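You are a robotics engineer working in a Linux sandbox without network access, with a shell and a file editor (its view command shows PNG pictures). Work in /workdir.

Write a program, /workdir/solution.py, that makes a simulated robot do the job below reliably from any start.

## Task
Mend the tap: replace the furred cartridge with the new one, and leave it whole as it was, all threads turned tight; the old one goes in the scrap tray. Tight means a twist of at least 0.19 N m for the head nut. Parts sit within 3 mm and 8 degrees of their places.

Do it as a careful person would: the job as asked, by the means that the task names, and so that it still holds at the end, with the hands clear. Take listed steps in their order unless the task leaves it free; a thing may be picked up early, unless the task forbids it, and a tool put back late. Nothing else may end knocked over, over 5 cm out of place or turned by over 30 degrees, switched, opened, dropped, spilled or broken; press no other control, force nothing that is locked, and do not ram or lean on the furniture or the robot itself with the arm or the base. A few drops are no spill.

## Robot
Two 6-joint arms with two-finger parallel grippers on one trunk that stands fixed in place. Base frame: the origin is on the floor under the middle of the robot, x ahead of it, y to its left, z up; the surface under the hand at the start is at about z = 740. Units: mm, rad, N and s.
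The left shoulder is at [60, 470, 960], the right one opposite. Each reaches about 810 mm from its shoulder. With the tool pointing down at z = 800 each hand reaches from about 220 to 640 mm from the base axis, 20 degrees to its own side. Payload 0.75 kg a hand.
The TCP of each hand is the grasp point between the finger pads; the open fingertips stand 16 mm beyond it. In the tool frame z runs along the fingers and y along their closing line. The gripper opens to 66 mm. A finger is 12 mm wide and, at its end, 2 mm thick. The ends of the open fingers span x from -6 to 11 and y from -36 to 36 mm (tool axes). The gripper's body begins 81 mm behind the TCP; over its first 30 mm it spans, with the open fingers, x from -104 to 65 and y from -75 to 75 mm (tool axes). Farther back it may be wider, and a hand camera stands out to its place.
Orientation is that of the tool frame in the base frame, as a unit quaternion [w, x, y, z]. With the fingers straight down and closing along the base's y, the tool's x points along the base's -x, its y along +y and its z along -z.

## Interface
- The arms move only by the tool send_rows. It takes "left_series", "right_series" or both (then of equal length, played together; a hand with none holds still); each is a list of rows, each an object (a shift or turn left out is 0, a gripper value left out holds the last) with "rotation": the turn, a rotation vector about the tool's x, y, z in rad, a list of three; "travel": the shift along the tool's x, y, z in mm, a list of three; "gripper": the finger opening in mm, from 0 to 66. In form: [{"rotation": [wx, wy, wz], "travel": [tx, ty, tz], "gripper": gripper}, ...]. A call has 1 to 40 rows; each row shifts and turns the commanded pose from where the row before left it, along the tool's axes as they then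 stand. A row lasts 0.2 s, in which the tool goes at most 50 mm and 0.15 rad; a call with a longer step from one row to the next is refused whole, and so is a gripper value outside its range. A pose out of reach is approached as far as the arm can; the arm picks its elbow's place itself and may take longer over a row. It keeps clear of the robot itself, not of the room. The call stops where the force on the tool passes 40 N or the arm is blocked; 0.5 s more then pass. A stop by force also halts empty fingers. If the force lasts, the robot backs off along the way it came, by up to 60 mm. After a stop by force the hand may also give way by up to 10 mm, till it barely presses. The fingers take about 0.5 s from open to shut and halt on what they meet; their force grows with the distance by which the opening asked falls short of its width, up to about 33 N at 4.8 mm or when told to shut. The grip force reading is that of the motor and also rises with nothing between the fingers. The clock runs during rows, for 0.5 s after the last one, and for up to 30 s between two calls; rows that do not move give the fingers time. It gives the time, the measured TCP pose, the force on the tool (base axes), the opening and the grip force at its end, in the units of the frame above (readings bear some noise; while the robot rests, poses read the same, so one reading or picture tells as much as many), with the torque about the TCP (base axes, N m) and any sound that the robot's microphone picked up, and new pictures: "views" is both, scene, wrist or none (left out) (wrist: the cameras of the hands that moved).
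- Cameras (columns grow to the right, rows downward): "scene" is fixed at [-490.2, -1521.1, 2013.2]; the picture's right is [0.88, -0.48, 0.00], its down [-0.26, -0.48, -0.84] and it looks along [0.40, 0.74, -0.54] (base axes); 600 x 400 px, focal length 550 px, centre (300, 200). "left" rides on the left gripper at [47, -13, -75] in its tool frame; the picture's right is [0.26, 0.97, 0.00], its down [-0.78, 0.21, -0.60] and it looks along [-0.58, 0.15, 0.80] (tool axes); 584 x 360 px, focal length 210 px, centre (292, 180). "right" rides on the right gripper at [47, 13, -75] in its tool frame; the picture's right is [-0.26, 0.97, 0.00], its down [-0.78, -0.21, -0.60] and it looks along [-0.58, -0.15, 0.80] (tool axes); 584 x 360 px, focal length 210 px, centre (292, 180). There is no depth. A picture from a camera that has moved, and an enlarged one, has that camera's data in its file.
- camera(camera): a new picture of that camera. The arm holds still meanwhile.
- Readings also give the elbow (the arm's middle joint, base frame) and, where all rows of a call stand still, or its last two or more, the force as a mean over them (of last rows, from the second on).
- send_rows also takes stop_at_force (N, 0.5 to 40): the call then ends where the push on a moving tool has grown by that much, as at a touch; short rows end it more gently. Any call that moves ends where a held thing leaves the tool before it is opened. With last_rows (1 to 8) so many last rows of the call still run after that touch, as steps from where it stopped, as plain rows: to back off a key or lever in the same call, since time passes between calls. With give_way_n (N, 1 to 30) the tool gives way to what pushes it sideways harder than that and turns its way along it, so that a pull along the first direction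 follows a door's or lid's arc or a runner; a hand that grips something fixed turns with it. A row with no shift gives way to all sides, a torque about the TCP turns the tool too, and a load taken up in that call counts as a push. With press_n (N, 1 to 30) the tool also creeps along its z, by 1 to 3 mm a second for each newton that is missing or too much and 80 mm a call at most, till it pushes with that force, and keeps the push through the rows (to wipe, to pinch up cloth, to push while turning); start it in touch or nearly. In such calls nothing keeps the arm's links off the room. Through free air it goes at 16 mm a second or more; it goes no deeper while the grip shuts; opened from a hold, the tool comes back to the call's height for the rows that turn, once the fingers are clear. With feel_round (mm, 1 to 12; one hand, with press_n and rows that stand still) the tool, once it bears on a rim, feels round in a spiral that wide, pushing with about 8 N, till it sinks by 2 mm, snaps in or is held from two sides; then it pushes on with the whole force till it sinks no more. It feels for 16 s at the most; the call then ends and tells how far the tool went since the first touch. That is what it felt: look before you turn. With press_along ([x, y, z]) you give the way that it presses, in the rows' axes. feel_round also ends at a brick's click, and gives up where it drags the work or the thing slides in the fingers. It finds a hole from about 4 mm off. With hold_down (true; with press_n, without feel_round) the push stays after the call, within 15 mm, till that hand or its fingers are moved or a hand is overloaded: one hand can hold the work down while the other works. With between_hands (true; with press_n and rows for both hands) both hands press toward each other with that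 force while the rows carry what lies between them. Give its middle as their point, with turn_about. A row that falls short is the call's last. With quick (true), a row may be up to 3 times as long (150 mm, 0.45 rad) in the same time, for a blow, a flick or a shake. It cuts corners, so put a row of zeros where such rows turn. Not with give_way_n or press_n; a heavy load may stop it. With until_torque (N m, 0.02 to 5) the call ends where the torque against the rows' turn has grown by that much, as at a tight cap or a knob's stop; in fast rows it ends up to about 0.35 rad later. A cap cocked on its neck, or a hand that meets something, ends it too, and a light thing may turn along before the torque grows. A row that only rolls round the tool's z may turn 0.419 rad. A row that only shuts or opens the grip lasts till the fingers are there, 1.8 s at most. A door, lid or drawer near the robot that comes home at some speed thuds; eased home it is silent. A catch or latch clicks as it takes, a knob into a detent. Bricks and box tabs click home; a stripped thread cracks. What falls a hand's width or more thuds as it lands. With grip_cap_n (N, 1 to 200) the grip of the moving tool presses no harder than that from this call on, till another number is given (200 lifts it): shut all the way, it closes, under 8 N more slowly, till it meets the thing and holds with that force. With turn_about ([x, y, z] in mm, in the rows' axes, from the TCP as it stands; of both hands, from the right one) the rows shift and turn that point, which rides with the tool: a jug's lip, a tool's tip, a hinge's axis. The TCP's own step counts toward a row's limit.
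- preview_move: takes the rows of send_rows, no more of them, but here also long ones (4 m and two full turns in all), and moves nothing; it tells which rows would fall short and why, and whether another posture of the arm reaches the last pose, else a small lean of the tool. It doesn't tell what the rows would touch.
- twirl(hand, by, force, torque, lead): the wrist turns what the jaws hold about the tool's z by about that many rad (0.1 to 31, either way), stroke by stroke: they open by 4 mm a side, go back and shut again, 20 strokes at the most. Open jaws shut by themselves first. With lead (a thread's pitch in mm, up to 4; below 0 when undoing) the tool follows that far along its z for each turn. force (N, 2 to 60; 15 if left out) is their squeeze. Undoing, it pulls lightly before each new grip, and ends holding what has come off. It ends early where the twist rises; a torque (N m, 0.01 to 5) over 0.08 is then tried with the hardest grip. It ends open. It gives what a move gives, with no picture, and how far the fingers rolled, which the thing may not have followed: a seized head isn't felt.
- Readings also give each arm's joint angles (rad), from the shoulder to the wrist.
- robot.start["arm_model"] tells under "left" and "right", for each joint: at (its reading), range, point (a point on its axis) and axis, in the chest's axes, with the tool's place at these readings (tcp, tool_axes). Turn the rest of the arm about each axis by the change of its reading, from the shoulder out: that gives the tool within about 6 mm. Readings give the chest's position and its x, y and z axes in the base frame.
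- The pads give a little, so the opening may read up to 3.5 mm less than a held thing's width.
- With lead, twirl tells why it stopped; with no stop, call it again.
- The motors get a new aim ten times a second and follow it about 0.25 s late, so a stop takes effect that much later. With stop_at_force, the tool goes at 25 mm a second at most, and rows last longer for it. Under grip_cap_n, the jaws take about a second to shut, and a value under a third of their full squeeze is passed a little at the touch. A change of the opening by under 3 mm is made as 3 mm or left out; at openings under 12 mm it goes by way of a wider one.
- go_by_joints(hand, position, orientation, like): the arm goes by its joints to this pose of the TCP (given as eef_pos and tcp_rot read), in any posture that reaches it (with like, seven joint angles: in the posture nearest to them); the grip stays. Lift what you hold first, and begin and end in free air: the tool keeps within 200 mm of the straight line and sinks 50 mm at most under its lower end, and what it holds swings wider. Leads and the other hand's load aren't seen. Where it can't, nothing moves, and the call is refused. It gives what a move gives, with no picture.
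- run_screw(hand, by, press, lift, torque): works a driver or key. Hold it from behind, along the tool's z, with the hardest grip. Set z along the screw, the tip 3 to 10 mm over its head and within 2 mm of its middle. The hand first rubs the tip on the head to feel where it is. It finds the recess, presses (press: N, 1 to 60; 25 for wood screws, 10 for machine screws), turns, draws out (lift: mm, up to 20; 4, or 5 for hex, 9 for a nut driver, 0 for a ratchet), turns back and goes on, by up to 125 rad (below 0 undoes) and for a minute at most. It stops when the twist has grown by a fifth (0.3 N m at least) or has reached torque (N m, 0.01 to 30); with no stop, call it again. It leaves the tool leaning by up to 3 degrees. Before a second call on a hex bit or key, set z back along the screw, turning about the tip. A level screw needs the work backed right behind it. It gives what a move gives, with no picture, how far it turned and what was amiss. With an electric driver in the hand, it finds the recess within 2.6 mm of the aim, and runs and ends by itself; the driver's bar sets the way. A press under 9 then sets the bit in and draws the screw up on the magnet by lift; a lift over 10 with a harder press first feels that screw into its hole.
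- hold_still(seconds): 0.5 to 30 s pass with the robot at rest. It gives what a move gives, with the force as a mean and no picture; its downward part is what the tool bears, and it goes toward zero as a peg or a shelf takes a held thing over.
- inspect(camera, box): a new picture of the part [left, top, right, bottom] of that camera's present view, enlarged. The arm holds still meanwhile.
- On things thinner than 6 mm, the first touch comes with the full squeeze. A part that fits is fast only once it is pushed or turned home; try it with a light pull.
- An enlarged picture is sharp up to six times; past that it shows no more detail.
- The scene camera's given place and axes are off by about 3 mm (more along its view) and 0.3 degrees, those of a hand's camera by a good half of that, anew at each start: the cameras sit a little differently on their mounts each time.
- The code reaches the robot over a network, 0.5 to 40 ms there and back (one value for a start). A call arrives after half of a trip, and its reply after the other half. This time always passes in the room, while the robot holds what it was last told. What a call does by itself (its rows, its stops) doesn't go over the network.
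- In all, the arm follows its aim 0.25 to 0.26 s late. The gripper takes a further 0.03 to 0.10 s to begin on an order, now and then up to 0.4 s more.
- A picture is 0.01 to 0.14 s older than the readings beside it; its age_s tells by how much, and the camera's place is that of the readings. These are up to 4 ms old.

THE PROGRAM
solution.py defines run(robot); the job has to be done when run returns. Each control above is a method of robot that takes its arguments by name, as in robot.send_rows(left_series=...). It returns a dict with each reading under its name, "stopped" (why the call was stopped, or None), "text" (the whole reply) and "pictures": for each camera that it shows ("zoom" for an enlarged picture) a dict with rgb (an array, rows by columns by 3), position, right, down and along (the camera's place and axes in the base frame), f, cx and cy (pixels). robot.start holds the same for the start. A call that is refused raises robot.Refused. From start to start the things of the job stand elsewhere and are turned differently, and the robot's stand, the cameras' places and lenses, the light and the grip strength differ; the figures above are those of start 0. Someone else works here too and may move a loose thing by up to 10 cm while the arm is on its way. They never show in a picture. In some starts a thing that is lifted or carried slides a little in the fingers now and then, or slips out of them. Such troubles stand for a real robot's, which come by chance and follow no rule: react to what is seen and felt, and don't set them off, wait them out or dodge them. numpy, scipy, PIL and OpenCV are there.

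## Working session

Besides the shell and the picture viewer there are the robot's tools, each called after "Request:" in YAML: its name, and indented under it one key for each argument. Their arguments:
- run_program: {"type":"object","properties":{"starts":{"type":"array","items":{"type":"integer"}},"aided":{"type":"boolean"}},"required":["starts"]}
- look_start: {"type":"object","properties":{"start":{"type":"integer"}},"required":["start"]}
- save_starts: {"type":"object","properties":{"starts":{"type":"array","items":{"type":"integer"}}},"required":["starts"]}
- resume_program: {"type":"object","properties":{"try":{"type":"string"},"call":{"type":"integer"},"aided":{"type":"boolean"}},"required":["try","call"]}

Start 0 reads:
time: 0.0
left_eef_pos: [339.5, 98.4, 1039.6]
left_tcp_rot: [-0.007, 0.002, 1.0, 0.009]
left_wrist_force: [0.4, -0.6, -0.5]
left_torque: [0.02, -0.02, 0.02]
left_finger_gap: 65.9
left_finger_force: 0.1
left_joint angles: [0.925, 0.396, 0.0, 1.089, 0.002, 1.679, 0.922]
left_elbow: [162.9, 334.1, 1214.0]
right_eef_pos: [287.8, -205.8, 1135.6]
right_tcp_rot: [-0.007, -0.002, 1.0, -0.007]
right_wrist_force: [0.1, -0.2, 0.2]
right_torque: [-0.01, 0.02, 0.01]
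right_finger_gap: 65.9
right_finger_force: 0.0
right_joint angles: [0.857, 0.01, 0.0, 1.304, 0.002, 1.847, 0.853]
right_elbow: [100.9, -423.1, 1259.0]
chest position: [0.2, -0.1, 960.0]
chest axes: [[1.0, 0.0, 0.0], [0.0, 1.0, 0.0], [0.0, 0.0, 1.0]]
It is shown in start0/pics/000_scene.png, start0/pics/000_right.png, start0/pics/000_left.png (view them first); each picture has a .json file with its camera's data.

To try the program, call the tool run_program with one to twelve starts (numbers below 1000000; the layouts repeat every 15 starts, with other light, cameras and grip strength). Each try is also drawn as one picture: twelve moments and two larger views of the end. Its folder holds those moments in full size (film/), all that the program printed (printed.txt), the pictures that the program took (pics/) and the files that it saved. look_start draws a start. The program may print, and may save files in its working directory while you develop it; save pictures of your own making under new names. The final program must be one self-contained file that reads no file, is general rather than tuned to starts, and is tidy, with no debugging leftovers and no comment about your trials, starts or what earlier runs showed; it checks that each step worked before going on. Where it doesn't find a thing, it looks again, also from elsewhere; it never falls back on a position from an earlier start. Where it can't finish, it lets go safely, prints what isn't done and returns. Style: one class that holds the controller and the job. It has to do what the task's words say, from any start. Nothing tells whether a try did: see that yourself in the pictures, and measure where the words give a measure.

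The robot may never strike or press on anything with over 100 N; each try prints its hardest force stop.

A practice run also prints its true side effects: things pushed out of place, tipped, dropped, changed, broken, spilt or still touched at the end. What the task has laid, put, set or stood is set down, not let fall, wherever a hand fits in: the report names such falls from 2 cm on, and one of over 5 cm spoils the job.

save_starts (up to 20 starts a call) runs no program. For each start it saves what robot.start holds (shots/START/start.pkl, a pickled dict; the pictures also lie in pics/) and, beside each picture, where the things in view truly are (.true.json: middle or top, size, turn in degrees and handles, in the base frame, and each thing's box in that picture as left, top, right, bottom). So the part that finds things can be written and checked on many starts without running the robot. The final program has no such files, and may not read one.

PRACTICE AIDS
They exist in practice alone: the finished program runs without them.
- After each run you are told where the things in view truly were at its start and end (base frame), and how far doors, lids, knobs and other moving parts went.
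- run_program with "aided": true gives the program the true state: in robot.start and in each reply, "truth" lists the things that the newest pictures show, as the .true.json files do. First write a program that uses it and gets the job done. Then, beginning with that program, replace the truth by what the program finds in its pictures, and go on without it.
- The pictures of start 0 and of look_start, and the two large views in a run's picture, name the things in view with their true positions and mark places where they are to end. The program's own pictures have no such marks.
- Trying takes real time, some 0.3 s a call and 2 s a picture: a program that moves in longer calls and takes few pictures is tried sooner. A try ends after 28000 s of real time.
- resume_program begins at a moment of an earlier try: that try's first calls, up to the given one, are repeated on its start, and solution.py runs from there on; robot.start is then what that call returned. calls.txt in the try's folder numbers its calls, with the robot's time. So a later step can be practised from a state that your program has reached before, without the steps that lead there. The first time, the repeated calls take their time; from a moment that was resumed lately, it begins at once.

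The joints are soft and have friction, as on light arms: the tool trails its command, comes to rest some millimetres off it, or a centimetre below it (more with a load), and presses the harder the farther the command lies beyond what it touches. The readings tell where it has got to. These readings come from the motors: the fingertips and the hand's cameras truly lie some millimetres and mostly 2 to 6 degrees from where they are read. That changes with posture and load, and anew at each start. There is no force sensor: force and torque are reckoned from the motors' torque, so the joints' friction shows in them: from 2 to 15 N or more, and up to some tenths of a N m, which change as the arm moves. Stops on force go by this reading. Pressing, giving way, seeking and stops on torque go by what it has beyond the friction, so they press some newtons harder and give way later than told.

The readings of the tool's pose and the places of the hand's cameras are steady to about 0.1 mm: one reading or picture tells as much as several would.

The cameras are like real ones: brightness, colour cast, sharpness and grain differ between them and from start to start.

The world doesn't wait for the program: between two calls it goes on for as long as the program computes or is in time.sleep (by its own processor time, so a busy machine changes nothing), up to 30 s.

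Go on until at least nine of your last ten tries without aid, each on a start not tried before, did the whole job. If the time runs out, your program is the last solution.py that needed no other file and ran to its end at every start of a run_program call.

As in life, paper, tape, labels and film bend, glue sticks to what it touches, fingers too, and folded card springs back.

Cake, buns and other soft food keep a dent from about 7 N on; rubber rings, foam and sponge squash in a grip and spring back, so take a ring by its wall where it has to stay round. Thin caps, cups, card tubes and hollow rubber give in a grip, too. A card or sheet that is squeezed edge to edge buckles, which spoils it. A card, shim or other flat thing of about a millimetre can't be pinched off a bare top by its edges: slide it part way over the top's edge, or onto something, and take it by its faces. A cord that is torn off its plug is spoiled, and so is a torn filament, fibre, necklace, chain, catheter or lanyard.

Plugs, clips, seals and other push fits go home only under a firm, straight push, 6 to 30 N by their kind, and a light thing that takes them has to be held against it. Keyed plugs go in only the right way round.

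```bash
cd /workdir; ls -laR . | head -50; for f in start0/pics/*.json; do echo $f; cat $f; echo; done; nproc; python3 -V
```

```text
.:
total 16
drwxr-xr-x  4 agent agent 4096 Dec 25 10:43 .
drwxr-xr-x 22 root  root  4096 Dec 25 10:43 ..
drwxr-xr-x  2 agent agent 4096 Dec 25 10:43 pics
drwxr-xr-x  3 agent agent 4096 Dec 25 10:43 start0

./pics:
total 8
drwxr-xr-x 2 agent agent 4096 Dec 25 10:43 .
drwxr-xr-x 4 agent agent 4096 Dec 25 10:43 ..

./start0:
total 12
drwxr-xr-x 3 agent agent 4096 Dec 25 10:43 .
drwxr-xr-x 4 agent agent 4096 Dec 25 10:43 ..
drwxr-xr-x 2 agent agent 4096 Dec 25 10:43 pics

./start0/pics:
total 1008
drwxr-xr-x 2 agent agent   4096 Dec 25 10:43 .
drwxr-xr-x 3 agent agent   4096 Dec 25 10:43 ..
-rw-r--r-- 1 agent agent    191 Jan  1  1970 000_left.json
-rw-r--r-- 1 agent agent 324683 Jan  1  1970 000_left.png
-rw-r--r-- 1 agent agent    196 Jan  1  1970 000_right.json
-rw-r--r-- 1 agent agent 316593 Jan  1  1970 000_right.png
-rw-r--r-- 1 agent agent    198 Jan  1  1970 000_scene.json
-rw-r--r-- 1 agent agent 360749 Jan  1  1970 000_scene.png
start0/pics/000_left.json
{"position": [293.7, 84.5, 1114.8], "right": [-0.254, 0.967, 0.021], "down": [0.7843, 0.1932, 0.5895], "along": [0.566, 0.1662, -0.8075], "f": 209.6, "cx": 292.0, "cy": 180.0, "age_s": 0.049}
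start0/pics/000_right.json
{"position": [241.0, -193.3, 1211.8], "right": [0.2513, 0.9678, -0.0154], "down": [0.7846, -0.1944, 0.5887], "along": [0.5668, -0.16, -0.8081], "f": 209.6, "cx": 292.0, "cy": 180.0, "age_s": 0.03}
start0/pics/000_scene.json
{"position": [-490.2, -1521.1, 2013.2], "right": [0.878, -0.4786, 0.0], "down": [-0.2606, -0.4781, -0.8388], "along": [0.4014, 0.7365, -0.5445], "f": 549.5, "cx": 300.0, "cy": 200.0, "age_s": 0.031}
2
Python 3.13.15
```

View /workdir/start0/pics/000_scene.png

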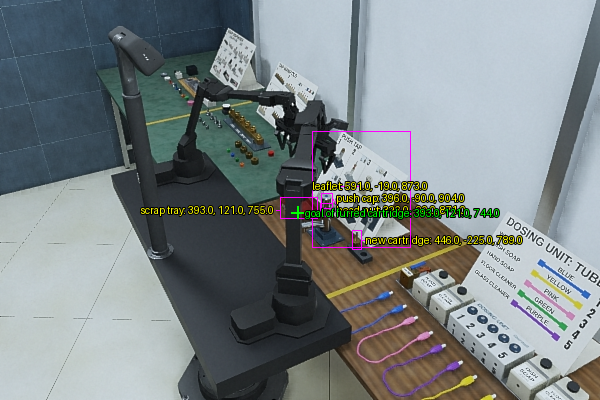

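View /workdir/start0/pics/000_right.png

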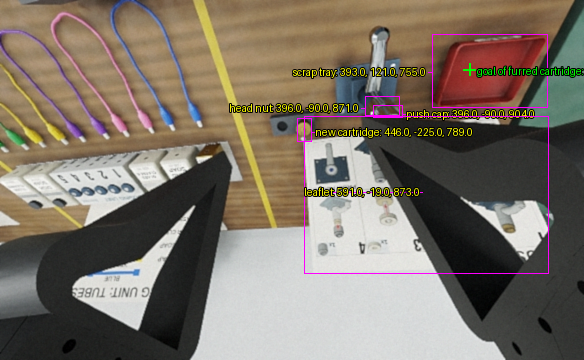

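View /workdir/start0/pics/000_left.png

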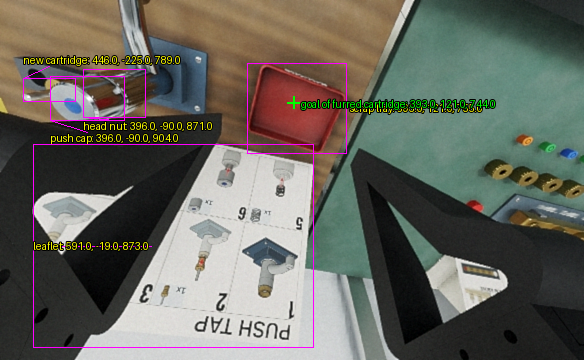

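Request:
save_starts:
  starts: [0,1,2,3,4,5,6,7,8,9,10,11,12,13,14]

```text
shots/0: start.pkl, pics/000_scene.true.json, pics/000_right.true.json, pics/000_left.true.json
shots/1: start.pkl, pics/000_scene.true.json, pics/000_right.true.json, pics/000_left.true.json
shots/2: start.pkl, pics/000_scene.true.json, pics/000_right.true.json, pics/000_left.true.json
shots/3: start.pkl, pics/000_scene.true.json, pics/000_right.true.json, pics/000_left.true.json
shots/4: start.pkl, pics/000_scene.true.json, pics/000_right.true.json, pics/000_left.true.json
shots/5: start.pkl, pics/000_scene.true.json, pics/000_right.true.json, pics/000_left.true.json
shots/6: start.pkl, pics/000_scene.true.json, pics/000_right.true.json, pics/000_left.true.json
shots/7: start.pkl, pics/000_scene.true.json, pics/000_right.true.json, pics/000_left.true.json
shots/8: start.pkl, pics/000_scene.true.json, pics/000_right.true.json, pics/000_left.true.json
shots/9: start.pkl, pics/000_scene.true.json, pics/000_right.true.json, pics/000_left.true.json
shots/10: start.pkl, pics/000_scene.true.json, pics/000_right.true.json, pics/000_left.true.json
shots/11: start.pkl, pics/000_scene.true.json, pics/000_right.true.json, pics/000_left.true.json
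shots/12: start.pkl, pics/000_scene.true.json, pics/000_right.true.json, pics/000_left.true.json
shots/13: start.pkl, pics/000_scene.true.json, pics/000_right.true.json, pics/000_left.true.json
shots/14: start.pkl, pics/000_scene.true.json, pics/000_right.true.json, pics/000_left.true.json
```

```bash
cd /workdir; ls -R shots/0; for f in shots/0/pics/*.true.json; do echo $f; cat $f; echo; done; python3 -c "
import pickle
d=pickle.load(open('shots/0/start.pkl','rb'))
for k,v in d.items():
    if k=='pictures':
        for c,p in v.items(): print(c,{a:(b.shape if hasattr(b,'shape') and b.size>10 else b) for a,b in p.items()})
    else: print(k,repr(v))
"
```

```text
shots/0:
pics
start.pkl

shots/0/pics:
000_left.json
000_left.png
000_left.true.json
000_right.json
000_right.png
000_right.true.json
000_scene.json
000_scene.png
000_scene.true.json
shots/0/pics/000_left.true.json
{"time_s": 0.0, "things": [{"name": "new cartridge", "centre": [446.0, -225.0, 789.0], "size": [31.0, 31.0, 91.0], "yaw": -90.0, "tilt": 0, "foot_top_z": [744.0, 835.0], "box": [23, 78, 75, 101]}, {"name": "head nut", "centre": [396.0, -90.0, 871.0], "size": [44.0, 42.0, 43.0], "yaw": -90.0, "tilt": 0, "foot_top_z": [850.0, 893.0], "box": [83, 69, 145, 117]}, {"name": "push cap", "centre": [396.0, -90.0, 904.0], "size": [39.0, 39.0, 37.0], "yaw": -90.0, "tilt": 0, "foot_top_z": [885.0, 922.0], "box": [50, 76, 124, 120]}, {"name": "scrap", "top": [393.0, 121.0, 744.0], "size": [134.0, 104.0], "yaw": -94.0}, {"name": "scrap tray", "centre": [393.0, 121.0, 755.0], "size": [140.0, 110.0, 30.0], "yaw": -94.0, "tilt": 0, "foot_top_z": [740.0, 770.0], "box": [247, 63, 346, 153]}, {"name": "leaflet", "centre": [591.0, -19.0, 873.0], "size": [420.0, 193.0, 265.0], "yaw": -88.0, "tilt": 0, "foot_top_z": [740.0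, 1005.0], "box": [33, 144, 313, 347]}]}
shots/0/pics/000_right.true.json
{"time_s": 0.0, "things": [{"name": "new cartridge", "centre": [446.0, -225.0, 789.0], "size": [31.0, 31.0, 91.0], "yaw": -90.0, "tilt": 0, "foot_top_z": [744.0, 835.0], "box": [297, 118, 311, 141]}, {"name": "head nut", "centre": [396.0, -90.0, 871.0], "size": [44.0, 42.0, 43.0], "yaw": -90.0, "tilt": 0, "foot_top_z": [850.0, 893.0], "box": [365, 96, 399, 115]}, {"name": "push cap", "centre": [396.0, -90.0, 904.0], "size": [39.0, 39.0, 37.0], "yaw": -90.0, "tilt": 0, "foot_top_z": [885.0, 922.0], "box": [373, 105, 402, 117]}, {"name": "scrap", "top": [393.0, 121.0, 744.0], "size": [134.0, 104.0], "yaw": -94.0}, {"name": "scrap tray", "centre": [393.0, 121.0, 755.0], "size": [140.0, 110.0, 30.0], "yaw": -94.0, "tilt": 0, "foot_top_z": [740.0, 770.0], "box": [432, 34, 547, 107]}, {"name": "leaflet", "centre": [591.0, -19.0, 873.0], "size": [420.0, 193.0, 265.0], "yaw": -88.0, "tilt": 0, "foot_top_z": [740.0, 1005.0], "box": [304, 116, 548, 273]}]}
shots/0/pics/000_scene.true.json
{"time_s": 0.0, "things": [{"name": "new cartridge", "centre": [446.0, -225.0, 789.0], "size": [31.0, 31.0, 91.0], "yaw": -90.0, "tilt": 0, "foot_top_z": [744.0, 835.0], "box": [352, 230, 361, 249]}, {"name": "head nut", "centre": [396.0, -90.0, 871.0], "size": [44.0, 42.0, 43.0], "yaw": -90.0, "tilt": 0, "foot_top_z": [850.0, 893.0], "box": [320, 203, 332, 216]}, {"name": "push cap", "centre": [396.0, -90.0, 904.0], "size": [39.0, 39.0, 37.0], "yaw": -90.0, "tilt": 0, "foot_top_z": [885.0, 922.0], "box": [321, 193, 332, 208]}, {"name": "scrap", "top": [393.0, 121.0, 744.0], "size": [134.0, 104.0], "yaw": -94.0}, {"name": "scrap tray", "centre": [393.0, 121.0, 755.0], "size": [140.0, 110.0, 30.0], "yaw": -94.0, "tilt": 0, "foot_top_z":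 [740.0, 770.0], "box": [280, 197, 317, 218]}, {"name": "leaflet", "centre": [591.0, -19.0, 873.0], "size": [420.0, 193.0, 265.0], "yaw": -88.0, "tilt": 0, "foot_top_z": [740.0, 1005.0], "box": [312, 131, 410, 247]}]}
stopped None
text 'time: 0.0\nleft_eef_pos: [339.5, 98.4, 1039.6]\nleft_tcp_rot: [-0.007, 0.002, 1.0, 0.009]\nleft_wrist_force: [0.4, -0.6, -0.5]\nleft_torque: [0.02, -0.02, 0.02]\nleft_finger_gap: 65.9\nleft_finger_force: 0.1\nleft_joint angles: [0.925, 0.396, 0.0, 1.089, 0.002, 1.679, 0.922]\nleft_elbow: [162.9, 334.1, 1214.0]\nright_eef_pos: [287.8, -205.8, 1135.6]\nright_tcp_rot: [-0.007, -0.002, 1.0, -0.007]\nright_wrist_force: [0.1, -0.2, 0.2]\nright_torque: [-0.01, 0.02, 0.01]\nright_finger_gap: 65.9\nright_finger_force: 0.0\nright_joint angles: [0.857, 0.01, 0.0, 1.304, 0.002, 1.847, 0.853]\nright_elbow: [100.9, -423.1, 1259.0]\nchest position: [0.2, -0.1, 960.0]\nchest axes: [[1.0, 0.0, 0.0], [0.0, 1.0, 0.0], [0.0, 0.0, 1.0]]'
time 0.0
left_eef_pos [339.5, 98.4, 1039.6]
left_tcp_rot [-0.007, 0.002, 1.0, 0.009]
left_wrist_force [0.4, -0.6, -0.5]
left_torque [0.02, -0.02, 0.02]
left_finger_gap 65.9
left_finger_force 0.1
left_joint angles [0.925, 0.396, 0.0, 1.089, 0.002, 1.679, 0.922]
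left_elbow [162.9, 334.1, 1214.0]
right_eef_pos [287.8, -205.8, 1135.6]
right_tcp_rot [-0.007, -0.002, 1.0, -0.007]
right_wrist_force [0.1, -0.2, 0.2]
right_torque [-0.01, 0.02, 0.01]
right_finger_gap 65.9
right_finger_force 0.0
right_joint angles [0.857, 0.01, 0.0, 1.304, 0.002, 1.847, 0.853]
right_elbow [100.9, -423.1, 1259.0]
chest position [0.2, -0.1, 960.0]
chest axes [[1.0, 0.0, 0.0], [0.0, 1.0, 0.0], [0.0, 0.0, 1.0]]
scene {'position': array([ -490.2, -1521.1,  2013.2]), 'right': array([ 0.878 , -0.4786,  0.    ]), 'down': array([-0.2606, -0.4781, -0.8388]), 'along': array([ 0.4014,  0.7365, -0.5445]), 'f': 549.5, 'cx': 300.0, 'cy': 200.0, 'age_s': 0.031, 'rgb': (400, 600, 3)}
right {'position': array([ 241. , -193.3, 1211.8]), 'right': array([ 0.2513,  0.9678, -0.0154]), 'down': array([ 0.7846, -0.1944,  0.5887]), 'along': array([ 0.5668, -0.16  , -0.8081]), 'f': 209.6, 'cx': 292.0, 'cy': 180.0, 'age_s': 0.03, 'rgb': (360, 584, 3)}
left {'position': array([ 293.7,   84.5, 1114.8]), 'right': array([-0.254,  0.967,  0.021]), 'down': array([0.7843, 0.1932, 0.5895]), 'along': array([ 0.566 ,  0.1662, -0.8075]), 'f': 209.6, 'cx': 292.0, 'cy': 180.0, 'age_s': 0.049, 'rgb': (360, 584, 3)}
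arm_model {'left': {'at': [0.92537, 0.39636, 0.0, 1.08909, 0.0014, 1.67901, 0.92171], 'range': [[-3.05433, 3.05433], [-1.81514, 1.22173], [0.0, 0.0], [0.03491, 3.10669], [-3.05433, 3.05433], [-1.8326, 2.19911], [-3.05433, 3.05433]], 'point': [[60.0, 470.0, -48.0], [60.0, 470.0, 0.0], [60.0, 470.0, 0.0], [162.7, 333.6, 253.7], [282.6, 174.4, 270.8], [342.5, 94.8, 279.3], [341.0, 96.6, 174.6]], 'axis': [[0.0, 0.0, -1.0], [0.7989, 0.6015, 0.0], [0.0, 0.0, 0.0], [0.7989, 0.6015, 0.0], [-0.5993, 0.796, -0.0852], [0.799, 0.6014, -0.0013], [0.0148, -0.0174, 0.9997]], 'slides': [False, False, False, False, False, False, False], 'tcp': [339.6, 98.3, 79.6], 'tool_axes': [[-0.9999, 0.003, 0.014], [0.0033, 0.9998, 0.0174], [-0.014, 0.0174, -0.9998]]}, 'right': {'at': [0.85765, 0.01012, 0.0, 1.30428, 0.00262, 1.84673, 0.85382], 'range': [[-3.05433, 3.05433], [-1.81514, 1.22173], [0.0, 0.0], [0.03491, 3.10669], [-3.05433, 3.05433], [-1.8326, 2.19911], [-3.05433, 3.05433]], 'point': [[60.0, -470.0, -48.1], [60.0, -470.0, 0.0], [60.0, -470.0, 0.0], [100.9, -422.7, 299.4], [227.5, -276.4, 350.1], [290.8, -203.2, 375.5], [289.3, -204.6, 270.7]], 'axis': [[0.0, 0.0, 1.0], [-0.7563, 0.6543, 0.0], [0.0, 0.0, 0.0], [-0.7563, 0.6543, 0.0], [0.6329, 0.7315, 0.2536], [-0.7567, 0.6538, 0.0025], [-0.0147, -0.0132, -0.9998]], 'slides': [False, False, False, False, False, False, False], 'tcp': [287.9, -205.9, 175.8], 'tool_axes': [[-0.9999, -0.0035, 0.0139], [-0.0037, 0.9999, -0.0131], [-0.0139, -0.0132, -0.9998]]}}
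```

```bash
cd /workdir; python3 -c "
import pickle,json
for s in range(15):
    d=pickle.load(open(f'shots/{s}/start.pkl','rb'))
    print(s,'L',d['left_eef_pos'],'R',d['right_eef_pos'],'chest',d['chest position'],d['chest axes'][0], 'scene',d['pictures']['scene']['position'], d['pictures']['left']['f'],d['pictures']['right']['f'])
    seen={}
    for c in ['scene','left','right']:
        for t in json.load(open(f'shots/{s}/pics/000_{c}.true.json'))['things']:
            seen.setdefault(t['name'],[t,[]])[1].append(c[0])
    for n,(t,c) in seen.items():
        if n!='scrap': print('   ',n,t.get('centre'),t['size'],t['yaw'],t.get('foot_top_z'),c)
"
python3 -c "
import pickle,numpy as np
from PIL import Image
for part in range(3):
    W=Image.new('RGB',(600+584*2,400*5))
    for i in range(5):
        s=part*5+i
        d=pickle.load(open(f'/workdir/shots/{s}/start.pkl','rb'))
        W.paste(Image.fromarray(d['pictures']['scene']['rgb']),(0,400*i))
        W.paste(Image.fromarray(d['pictures']['left']['rgb']),(600,400*i))
        W.paste(Image.fromarray(d['pictures']['right']['rgb']),(1184,400*i))
    W.save(f'/tmp/m{part}.png')
"
```

```text
0 L [339.5, 98.4, 1039.6] R [287.8, -205.8, 1135.6] chest [0.2, -0.1, 960.0] [1.0, 0.0, 0.0] scene [ -490.2 -1521.1  2013.2] 209.6 209.6
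    new cartridge [446.0, -225.0, 789.0] [31.0, 31.0, 91.0] -90.0 [744.0, 835.0] ['s', 'l', 'r']
    head nut [396.0, -90.0, 871.0] [44.0, 42.0, 43.0] -90.0 [850.0, 893.0] ['s', 'l', 'r']
    push cap [396.0, -90.0, 904.0] [39.0, 39.0, 37.0] -90.0 [885.0, 922.0] ['s', 'l', 'r']
    scrap tray [393.0, 121.0, 755.0] [140.0, 110.0, 30.0] -94.0 [740.0, 770.0] ['s', 'l', 'r']
    leaflet [591.0, -19.0, 873.0] [420.0, 193.0, 265.0] -88.0 [740.0, 1005.0] ['s', 'l', 'r']
1 L [333.7, 118.3, 1039.4] R [310.2, -169.6, 1078.3] chest [0.1, 0.1, 960.1] [1.0, 0.0, 0.0] scene [ 108.3 -602.3 1360.7] 209.6 209.6
    new cartridge [496.0, -175.0, 789.0] [31.0, 31.0, 91.0] -90.0 [744.0, 835.0] ['s', 'l', 'r']
    head nut [446.0, -40.0, 871.0] [44.0, 42.0, 43.0] -90.0 [850.0, 893.0] ['s', 'l', 'r']
    push cap [446.0, -40.0, 904.0] [39.0, 39.0, 37.0] -90.0 [885.0, 922.0] ['s', 'l', 'r']
    scrap tray [401.0, 134.0, 755.0] [140.0, 110.0, 30.0] -57.0 [740.0, 770.0] ['s', 'l', 'r']
    leaflet [690.0, -10.0, 873.0] [420.0, 193.0, 265.0] -84.0 [740.0, 1005.0] ['s', 'l', 'r']
    blue connector [448.0, -424.0, 748.0] [17.0, 17.0, 58.0] -90.0 [740.0, 757.0] ['s', 'l', 'r']Traceback (most recent call last):
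  File "<string>", line 11, in <module>
    if n!='scrap': print('   ',n,t.get('centre'),t['size'],t['yaw'],t.get('foot_top_z'),c)
                                                 ~^^^^^^^^
KeyError: 'size'
```

View /tmp/m0.png

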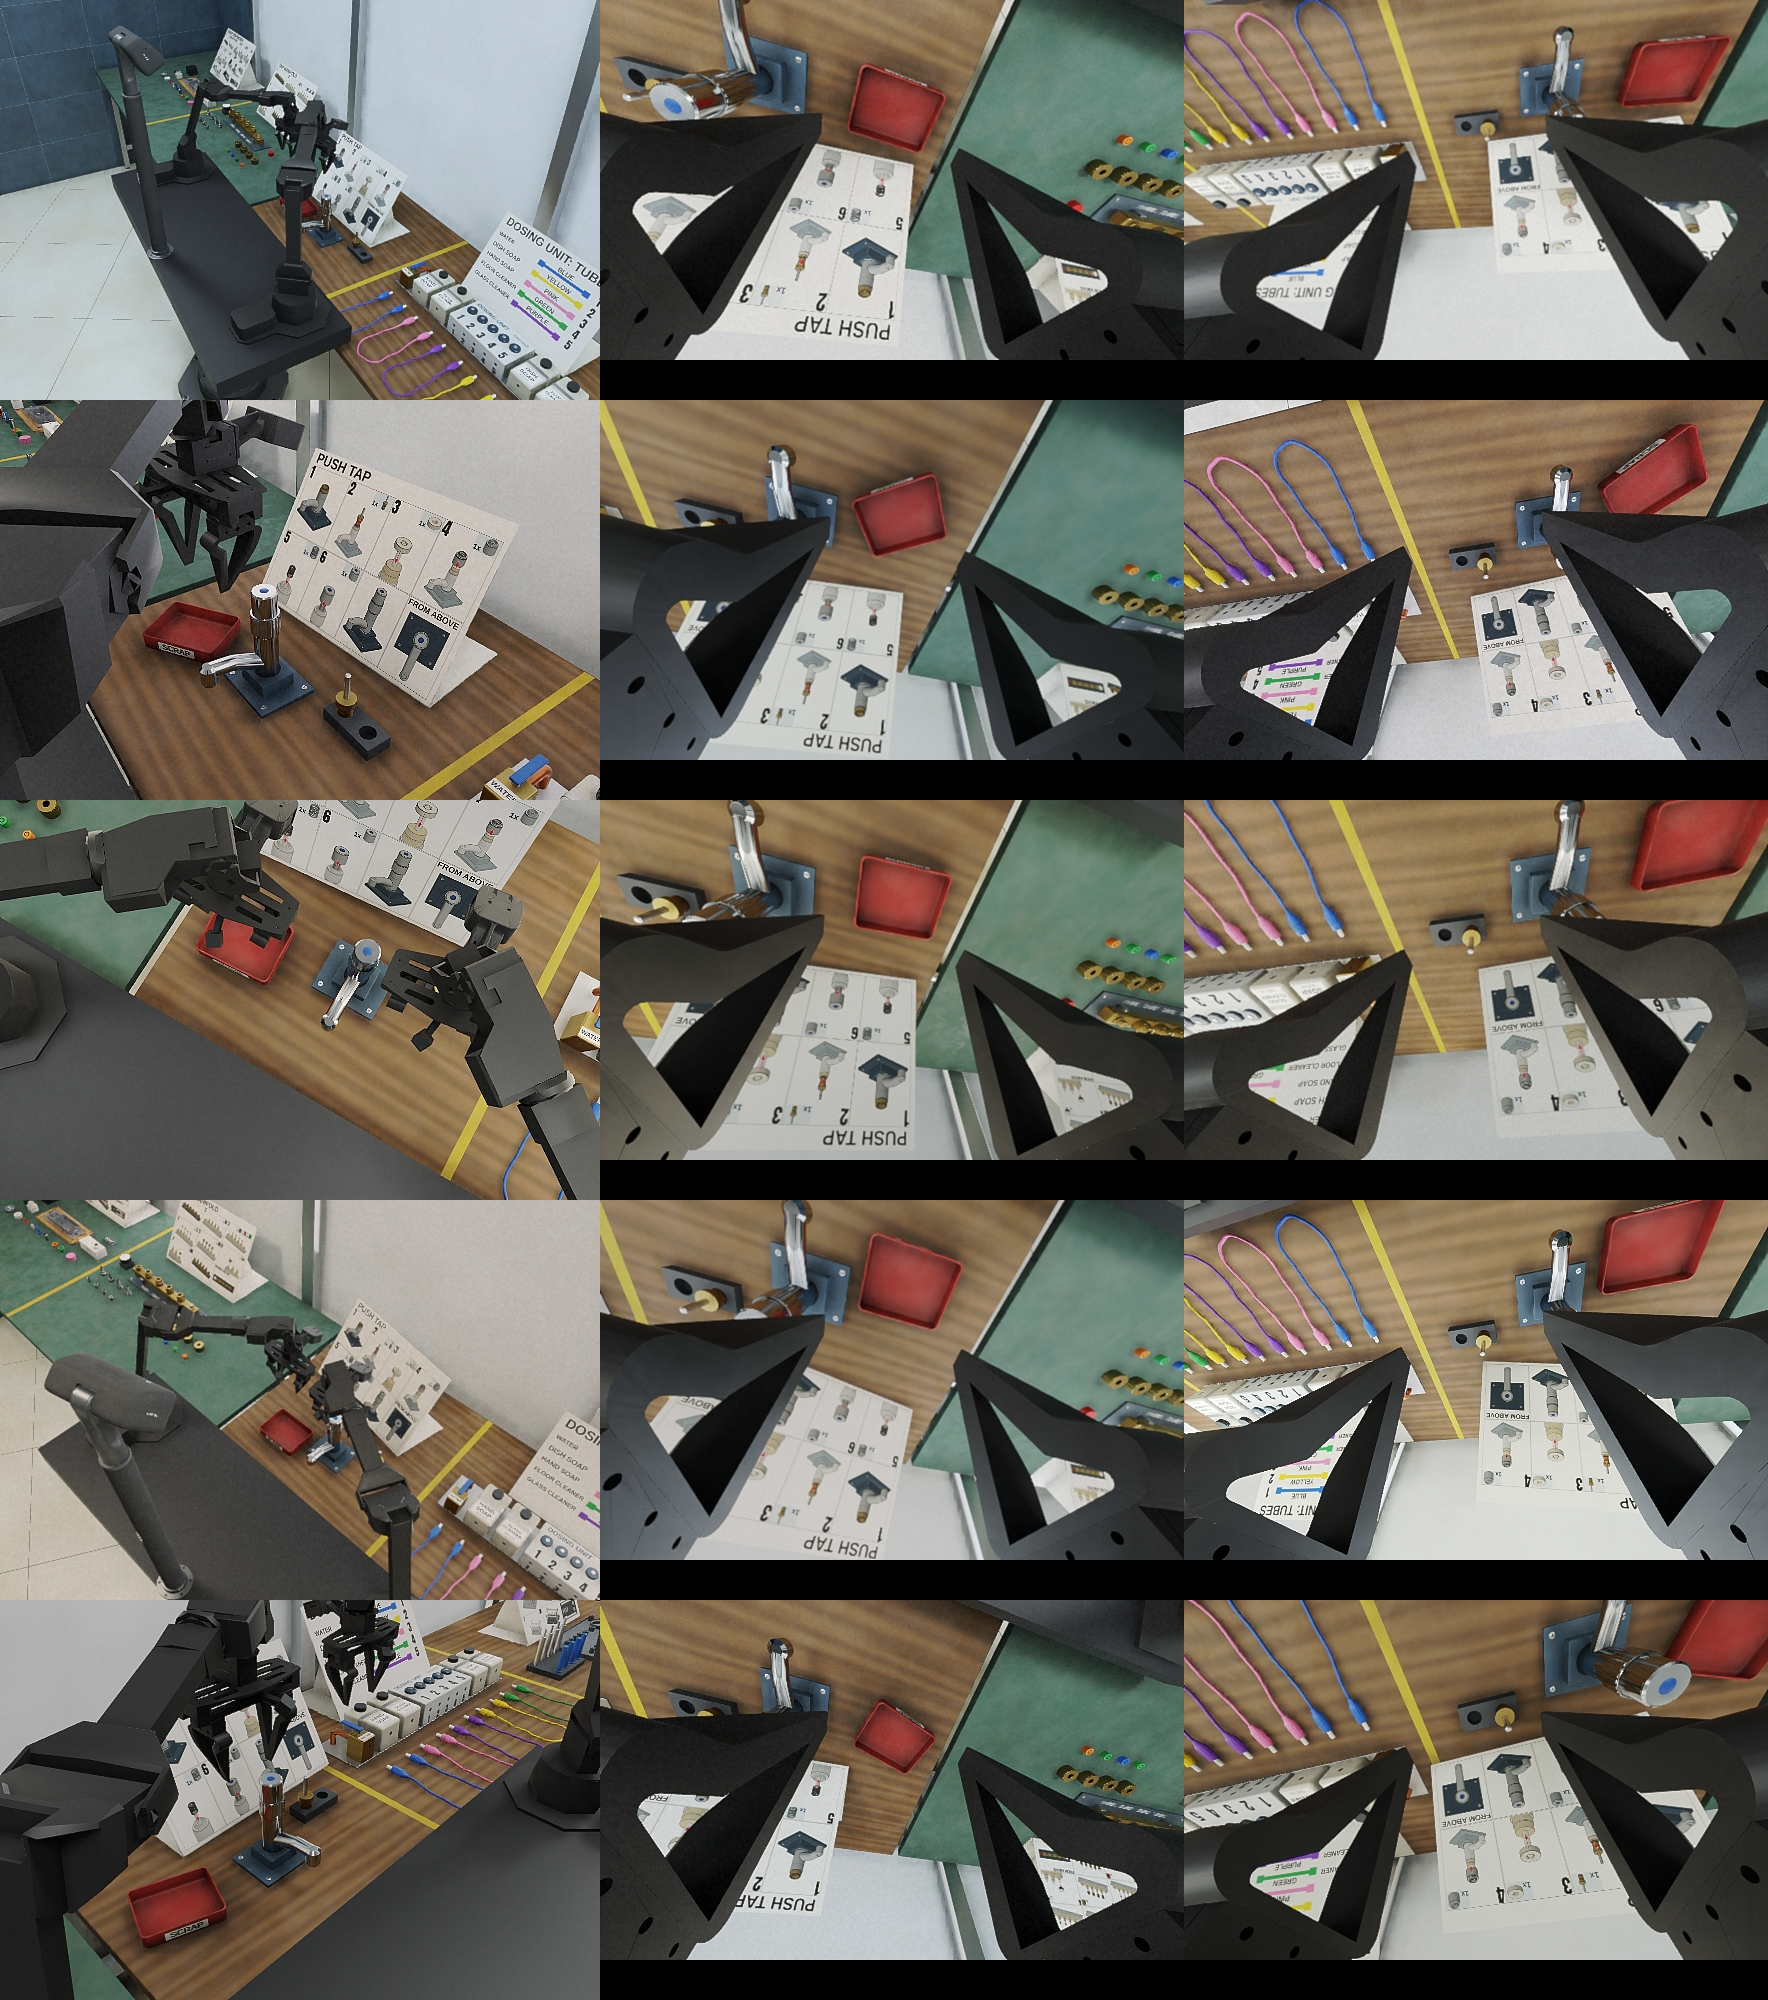

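```bash
cd /workdir; python3 -c "
import pickle,json
for s in range(15):
    d=pickle.load(open(f'shots/{s}/start.pkl','rb'))
    print(s,'L',d['left_eef_pos'],'R',d['right_eef_pos'],'chest',d['chest position'],d['chest axes'][0], 'scene',d['pictures']['scene']['position'], d['pictures']['scene']['f'], d['pictures']['left']['f'],d['pictures']['right']['f'])
    seen={}
    for c in ['scene','left','right']:
        for t in json.load(open(f'shots/{s}/pics/000_{c}.true.json'))['things']:
            seen.setdefault(t['name'],[t,[]])[1].append(c[0])
    for n,(t,c) in seen.items():
        if n in ('new cartridge','head nut','push cap','scrap tray','leaflet'): print('   ',n,t.get('centre'),t.get('size'),t.get('yaw'),t.get('foot_top_z'),c)
    print('    others',[n for n in seen if n not in ('new cartridge','head nut','push cap','scrap tray','leaflet')])
"
```

```text
0 L [339.5, 98.4, 1039.6] R [287.8, -205.8, 1135.6] chest [0.2, -0.1, 960.0] [1.0, 0.0, 0.0] scene [ -490.2 -1521.1  2013.2] 549.5 209.6 209.6
    new cartridge [446.0, -225.0, 789.0] [31.0, 31.0, 91.0] -90.0 [744.0, 835.0] ['s', 'l', 'r']
    head nut [396.0, -90.0, 871.0] [44.0, 42.0, 43.0] -90.0 [850.0, 893.0] ['s', 'l', 'r']
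    push cap [396.0, -90.0, 904.0] [39.0, 39.0, 37.0] -90.0 [885.0, 922.0] ['s', 'l', 'r']
    scrap tray [393.0, 121.0, 755.0] [140.0, 110.0, 30.0] -94.0 [740.0, 770.0] ['s', 'l', 'r']
    leaflet [591.0, -19.0, 873.0] [420.0, 193.0, 265.0] -88.0 [740.0, 1005.0] ['s', 'l', 'r']
    others ['scrap']
1 L [333.7, 118.3, 1039.4] R [310.2, -169.6, 1078.3] chest [0.1, 0.1, 960.1] [1.0, 0.0, 0.0] scene [ 108.3 -602.3 1360.7] 549.5 209.6 209.6
    new cartridge [496.0, -175.0, 789.0] [31.0, 31.0, 91.0] -90.0 [744.0, 835.0] ['s', 'l', 'r']
    head nut [446.0, -40.0, 871.0] [44.0, 42.0, 43.0] -90.0 [850.0, 893.0] ['s', 'l', 'r']
    push cap [446.0, -40.0, 904.0] [39.0, 39.0, 37.0] -90.0 [885.0, 922.0] ['s', 'l', 'r']
    scrap tray [401.0, 134.0, 755.0] [140.0, 110.0, 30.0] -57.0 [740.0, 770.0] ['s', 'l', 'r']
    leaflet [690.0, -10.0, 873.0] [420.0, 193.0, 265.0] -84.0 [740.0, 1005.0] ['s', 'l', 'r']
    others ['scrap', 'blue connector', 'blue tube']
2 L [313.1, 164.9, 1040.4] R [336.8, -104.3, 1040.0] chest [0.1, -0.0, 959.9] [1.0, 0.0004, 0.0] scene [ 162.   -11.4 1682.7] 549.5 209.6 209.6
    new cartridge [446.0, -125.0, 789.0] [31.0, 31.0, 91.0] -90.0 [744.0, 835.0] ['s', 'l', 'r']
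    head nut [396.0, 10.0, 871.0] [44.0, 42.0, 43.0] -90.0 [850.0, 893.0] ['s', 'l', 'r']
    push cap [396.0, 10.0, 904.0] [39.0, 39.0, 37.0] -90.0 [885.0, 922.0] ['s', 'l', 'r']
    scrap tray [358.0, 209.0, 755.0] [140.0, 110.0, 30.0] -87.0 [740.0, 770.0] ['s', 'l', 'r']
    leaflet [624.0, 89.0, 873.0] [420.0, 193.0, 265.0] -86.0 [740.0, 1005.0] ['s', 'l', 'r']
    others ['scrap', 'blue connector', 'blue tube']
3 L [328.9, 129.4, 1040.2] R [275.3, -87.0, 1091.3] chest [0.1, 0.2, 959.9] [1.0, 0.0, 0.0] scene [-354.6 -567.6 2178.3] 549.5 209.6 209.6
    new cartridge [446.0, -125.0, 789.0] [31.0, 31.0, 91.0] -90.0 [744.0, 835.0] ['s', 'l', 'r']
    head nut [396.0, 10.0, 871.0] [44.0, 42.0, 43.0] -90.0 [850.0, 893.0] ['s', 'l', 'r']
    push cap [396.0, 10.0, 904.0] [39.0, 39.0, 37.0] -90.0 [885.0, 922.0] ['s', 'l', 'r']
    scrap tray [345.0, 162.0, 755.0] [140.0, 110.0, 30.0] -90.0 [740.0, 770.0] ['s', 'l', 'r']
    leaflet [661.0, 43.0, 873.0] [420.0, 193.0, 265.0] -102.0 [740.0, 1005.0] ['s', 'l', 'r']
    others ['scrap']
4 L [270.2, 104.2, 1086.6] R [359.0, -212.8, 1041.0] chest [-0.0, -0.1, 959.8] [1.0, 0.0, 0.0] scene [-153.4  446.2 1437.3] 537.3 209.6 209.6
    new cartridge [446.0, -175.0, 789.0] [31.0, 31.0, 91.0] -90.0 [744.0, 835.0] ['s', 'l', 'r']
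    head nut [396.0, -40.0, 871.0] [44.0, 42.0, 43.0] -90.0 [850.0, 893.0] ['s', 'l', 'r']
    push cap [396.0, -40.0, 904.0] [39.0, 39.0, 37.0] -90.0 [885.0, 922.0] ['s', 'l', 'r']
    leaflet [619.0, -127.0, 873.0] [420.0, 193.0, 265.0] -88.0 [740.0, 1005.0] ['s', 'l', 'r']
    scrap tray [414.0, 162.0, 755.0] [140.0, 110.0, 30.0] -109.0 [740.0, 770.0] ['s', 'l', 'r']
    others ['scrap', 'blue connector', 'blue tube']
5 L [278.4, 81.2, 1062.5] R [315.0, -160.8, 1076.2] chest [-0.0, 0.2, 959.8] [1.0, 0.0, 0.0] scene [ 373.   604.7 1445.6] 461.3 209.6 209.6
    new cartridge [446.0, -175.0, 789.0] [31.0, 31.0, 91.0] -90.0 [744.0, 835.0] ['s', 'l', 'r']
    head nut [396.0, -40.0, 871.0] [44.0, 42.0, 43.0] -90.0 [850.0, 893.0] ['s', 'l', 'r']
    push cap [396.0, -40.0, 904.0] [39.0, 39.0, 37.0] -90.0 [885.0, 922.0] ['s', 'l', 'r']
    scrap tray [377.0, 161.0, 755.0] [140.0, 110.0, 30.0] -114.0 [740.0, 770.0] ['s', 'l', 'r']
    leaflet [651.0, -150.0, 873.0] [420.0, 193.0, 265.0] -108.0 [740.0, 1005.0] ['s', 'l', 'r']
    others ['scrap', 'blue connector', 'blue tube']
6 L [339.7, 97.0, 1039.3] R [313.6, -163.4, 1094.6] chest [-0.0, 0.1, 960.0] [1.0, 0.0, 0.0] scene [ -487.9 -1430.2  2117.4] 549.5 209.6 209.6
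    new cartridge [496.0, -175.0, 789.0] [31.0, 31.0, 91.0] -90.0 [744.0, 835.0] ['s', 'l', 'r']
    head nut [446.0, -40.0, 871.0] [44.0, 42.0, 43.0] -90.0 [850.0, 893.0] ['s', 'l', 'r']
    push cap [446.0, -40.0, 904.0] [39.0, 39.0, 37.0] -90.0 [885.0, 922.0] ['s', 'l', 'r']
    scrap tray [481.0, 167.0, 755.0] [140.0, 110.0, 30.0] -98.0 [740.0, 770.0] ['s', 'l', 'r']
    leaflet [705.0, -52.0, 873.0] [420.0, 193.0, 265.0] -89.0 [740.0, 1005.0] ['s', 'l', 'r']
    others ['scrap']
7 L [285.8, 45.2, 1039.0] R [386.0, -297.4, 1040.9] chest [-0.0, 0.0, 960.1] [1.0, 0.0, 0.0] scene [  27.7 -590.4 1873.5] 549.5 209.6 209.6
    new cartridge [496.0, -225.0, 789.0] [31.0, 31.0, 91.0] -90.0 [744.0, 835.0] ['s', 'l', 'r']
    head nut [446.0, -90.0, 871.0] [44.0, 42.0, 43.0] -90.0 [850.0, 893.0] ['s', 'l', 'r']
    push cap [446.0, -90.0, 904.0] [39.0, 39.0, 37.0] -90.0 [885.0, 922.0] ['s', 'l', 'r']
    scrap tray [445.0, 129.0, 755.0] [140.0, 110.0, 30.0] -94.0 [740.0, 770.0] ['s', 'l', 'r']
    others ['scrap', 'blue connector', 'blue tube', 'pink connector']
8 L [339.6, 98.6, 1039.3] R [279.2, -218.4, 1140.2] chest [0.1, 0.1, 960.0] [1.0, 0.0, 0.0] scene [-308.6  693.9 1529.3] 549.5 209.6 209.6
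    new cartridge [446.0, -225.0, 789.0] [31.0, 31.0, 91.0] -90.0 [744.0, 835.0] ['s', 'l', 'r']
    head nut [396.0, -90.0, 871.0] [44.0, 42.0, 43.0] -90.0 [850.0, 893.0] ['s', 'l', 'r']
    push cap [396.0, -90.0, 904.0] [39.0, 39.0, 37.0] -90.0 [885.0, 922.0] ['s', 'l', 'r']
    scrap tray [399.0, 80.0, 755.0] [140.0, 110.0, 30.0] -96.0 [740.0, 770.0] ['s', 'l', 'r']
    leaflet [600.0, -177.0, 873.0] [420.0, 193.0, 265.0] -88.0 [740.0, 1005.0] ['s', 'l', 'r']
    others ['scrap']
9 L [312.2, 167.7, 1082.1] R [283.4, -50.9, 1063.3] chest [-0.0, -0.1, 959.9] [1.0, 0.0, 0.0] scene [ -15.9 -701.6 1699.5] 549.5 209.6 209.6
    new cartridge [446.0, -75.0, 789.0] [31.0, 31.0, 91.0] -90.0 [744.0, 835.0] ['s', 'l', 'r']
    head nut [396.0, 60.0, 871.0] [44.0, 42.0, 43.0] -90.0 [850.0, 893.0] ['s', 'l', 'r']
    push cap [396.0, 60.0, 904.0] [39.0, 39.0, 37.0] -90.0 [885.0, 922.0] ['s', 'l', 'r']
    scrap tray [312.0, 262.0, 755.0] [140.0, 110.0, 30.0] -90.0 [740.0, 770.0] ['s', 'l', 'r']
    leaflet [617.0, 57.0, 873.0] [420.0, 193.0, 265.0] -90.0 [740.0, 1005.0] ['s', 'l', 'r']
    others ['scrap', 'blue connector']
10 L [341.5, 89.4, 1039.8] R [380.5, -261.4, 1069.1] chest [-0.1, 0.0, 960.0] [1.0, 0.0, 0.0] scene [ -53.3 -560.2 1839.9] 549.5 209.6 209.6
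    new cartridge [496.0, -225.0, 789.0] [31.0, 31.0, 91.0] -90.0 [744.0, 835.0] ['s', 'l', 'r']
    head nut [446.0, -90.0, 871.0] [44.0, 42.0, 43.0] -90.0 [850.0, 893.0] ['s', 'l', 'r']
    push cap [446.0, -90.0, 904.0] [39.0, 39.0, 37.0] -90.0 [885.0, 922.0] ['s', 'l', 'r']
    scrap tray [410.0, 117.0, 755.0] [140.0, 110.0, 30.0] -112.0 [740.0, 770.0] ['s', 'l', 'r']
    leaflet [690.0, -123.0, 873.0] [420.0, 193.0, 265.0] -101.0 [740.0, 1005.0] ['s', 'l', 'r']
    others ['scrap', 'blue connector', 'blue tube']
11 L [343.7, 81.4, 1039.4] R [295.3, -194.8, 1119.6] chest [-0.1, -0.2, 960.0] [1.0, 0.0004, 0.0] scene [ -85.8 -294.7 1563.8] 549.5 209.6 209.6
    new cartridge [446.0, -175.0, 789.0] [31.0, 31.0, 91.0] -90.0 [744.0, 835.0] ['s', 'l', 'r']
    head nut [396.0, -40.0, 871.0] [44.0, 42.0, 43.0] -90.0 [850.0, 893.0] ['s', 'l', 'r']
    push cap [396.0, -40.0, 904.0] [39.0, 39.0, 37.0] -90.0 [885.0, 922.0] ['s', 'l', 'r']
    scrap tray [349.0, 154.0, 755.0] [140.0, 110.0, 30.0] -100.0 [740.0, 770.0] ['s', 'l', 'r']
    leaflet [621.0, -119.0, 873.0] [420.0, 193.0, 265.0] -99.0 [740.0, 1005.0] ['s', 'l', 'r']
    others ['scrap', 'blue connector']
12 L [284.5, 50.6, 1066.6] R [278.3, -220.0, 1149.2] chest [0.0, 0.1, 959.8] [1.0, 0.0004, 0.0] scene [-119.7 -949.5 2088.4] 549.5 209.6 209.6
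    new cartridge [496.0, -225.0, 789.0] [31.0, 31.0, 91.0] -90.0 [744.0, 835.0] ['s', 'l', 'r']
    head nut [446.0, -90.0, 871.0] [44.0, 42.0, 43.0] -90.0 [850.0, 893.0] ['s', 'l', 'r']
    push cap [446.0, -90.0, 904.0] [39.0, 39.0, 37.0] -90.0 [885.0, 922.0] ['s', 'l', 'r']
    scrap tray [498.0, 114.0, 755.0] [140.0, 110.0, 30.0] -70.0 [740.0, 770.0] ['s', 'l', 'r']
    others ['scrap']
13 L [341.5, 92.0, 1039.6] R [361.3, -208.8, 1041.0] chest [0.1, -0.3, 960.1] [1.0, 0.0, 0.0] scene [-147.1 1167.8 1774.2] 549.5 209.6 209.6
    new cartridge [496.0, -175.0, 789.0] [31.0, 31.0, 91.0] -90.0 [744.0, 835.0] ['s', 'l', 'r']
    head nut [446.0, -40.0, 871.0] [44.0, 42.0, 43.0] -90.0 [850.0, 893.0] ['s', 'l', 'r']
    push cap [446.0, -40.0, 904.0] [39.0, 39.0, 37.0] -90.0 [885.0, 922.0] ['s', 'l', 'r']
    scrap tray [424.0, 118.0, 755.0] [140.0, 110.0, 30.0] -88.0 [740.0, 770.0] ['s', 'l', 'r']
    leaflet [668.0, 39.0, 873.0] [420.0, 193.0, 265.0] -89.0 [740.0, 1005.0] ['s', 'l', 'r']
    others ['scrap', 'blue connector', 'blue tube']
14 L [345.4, 74.9, 1038.9] R [324.0, -263.7, 1081.3] chest [-0.0, -0.2, 960.1] [1.0, 0.0, 0.0] scene [ 100.9  -38.4 1710.3] 549.5 209.6 209.6
    new cartridge [496.0, -225.0, 789.0] [31.0, 31.0, 91.0] -90.0 [744.0, 835.0] ['s', 'l', 'r']
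    head nut [446.0, -90.0, 871.0] [44.0, 42.0, 43.0] -90.0 [850.0, 893.0] ['s', 'l', 'r']
    push cap [446.0, -90.0, 904.0] [39.0, 39.0, 37.0] -90.0 [885.0, 922.0] ['s', 'l', 'r']
    scrap tray [388.0, 96.0, 755.0] [140.0, 110.0, 30.0] -60.0 [740.0, 770.0] ['s', 'l', 'r']
    leaflet [674.0, -120.0, 873.0] [420.0, 193.0, 265.0] -91.0 [740.0, 1005.0] ['s', 'l', 'r']
    others ['scrap', 'blue connector', 'blue tube']
```

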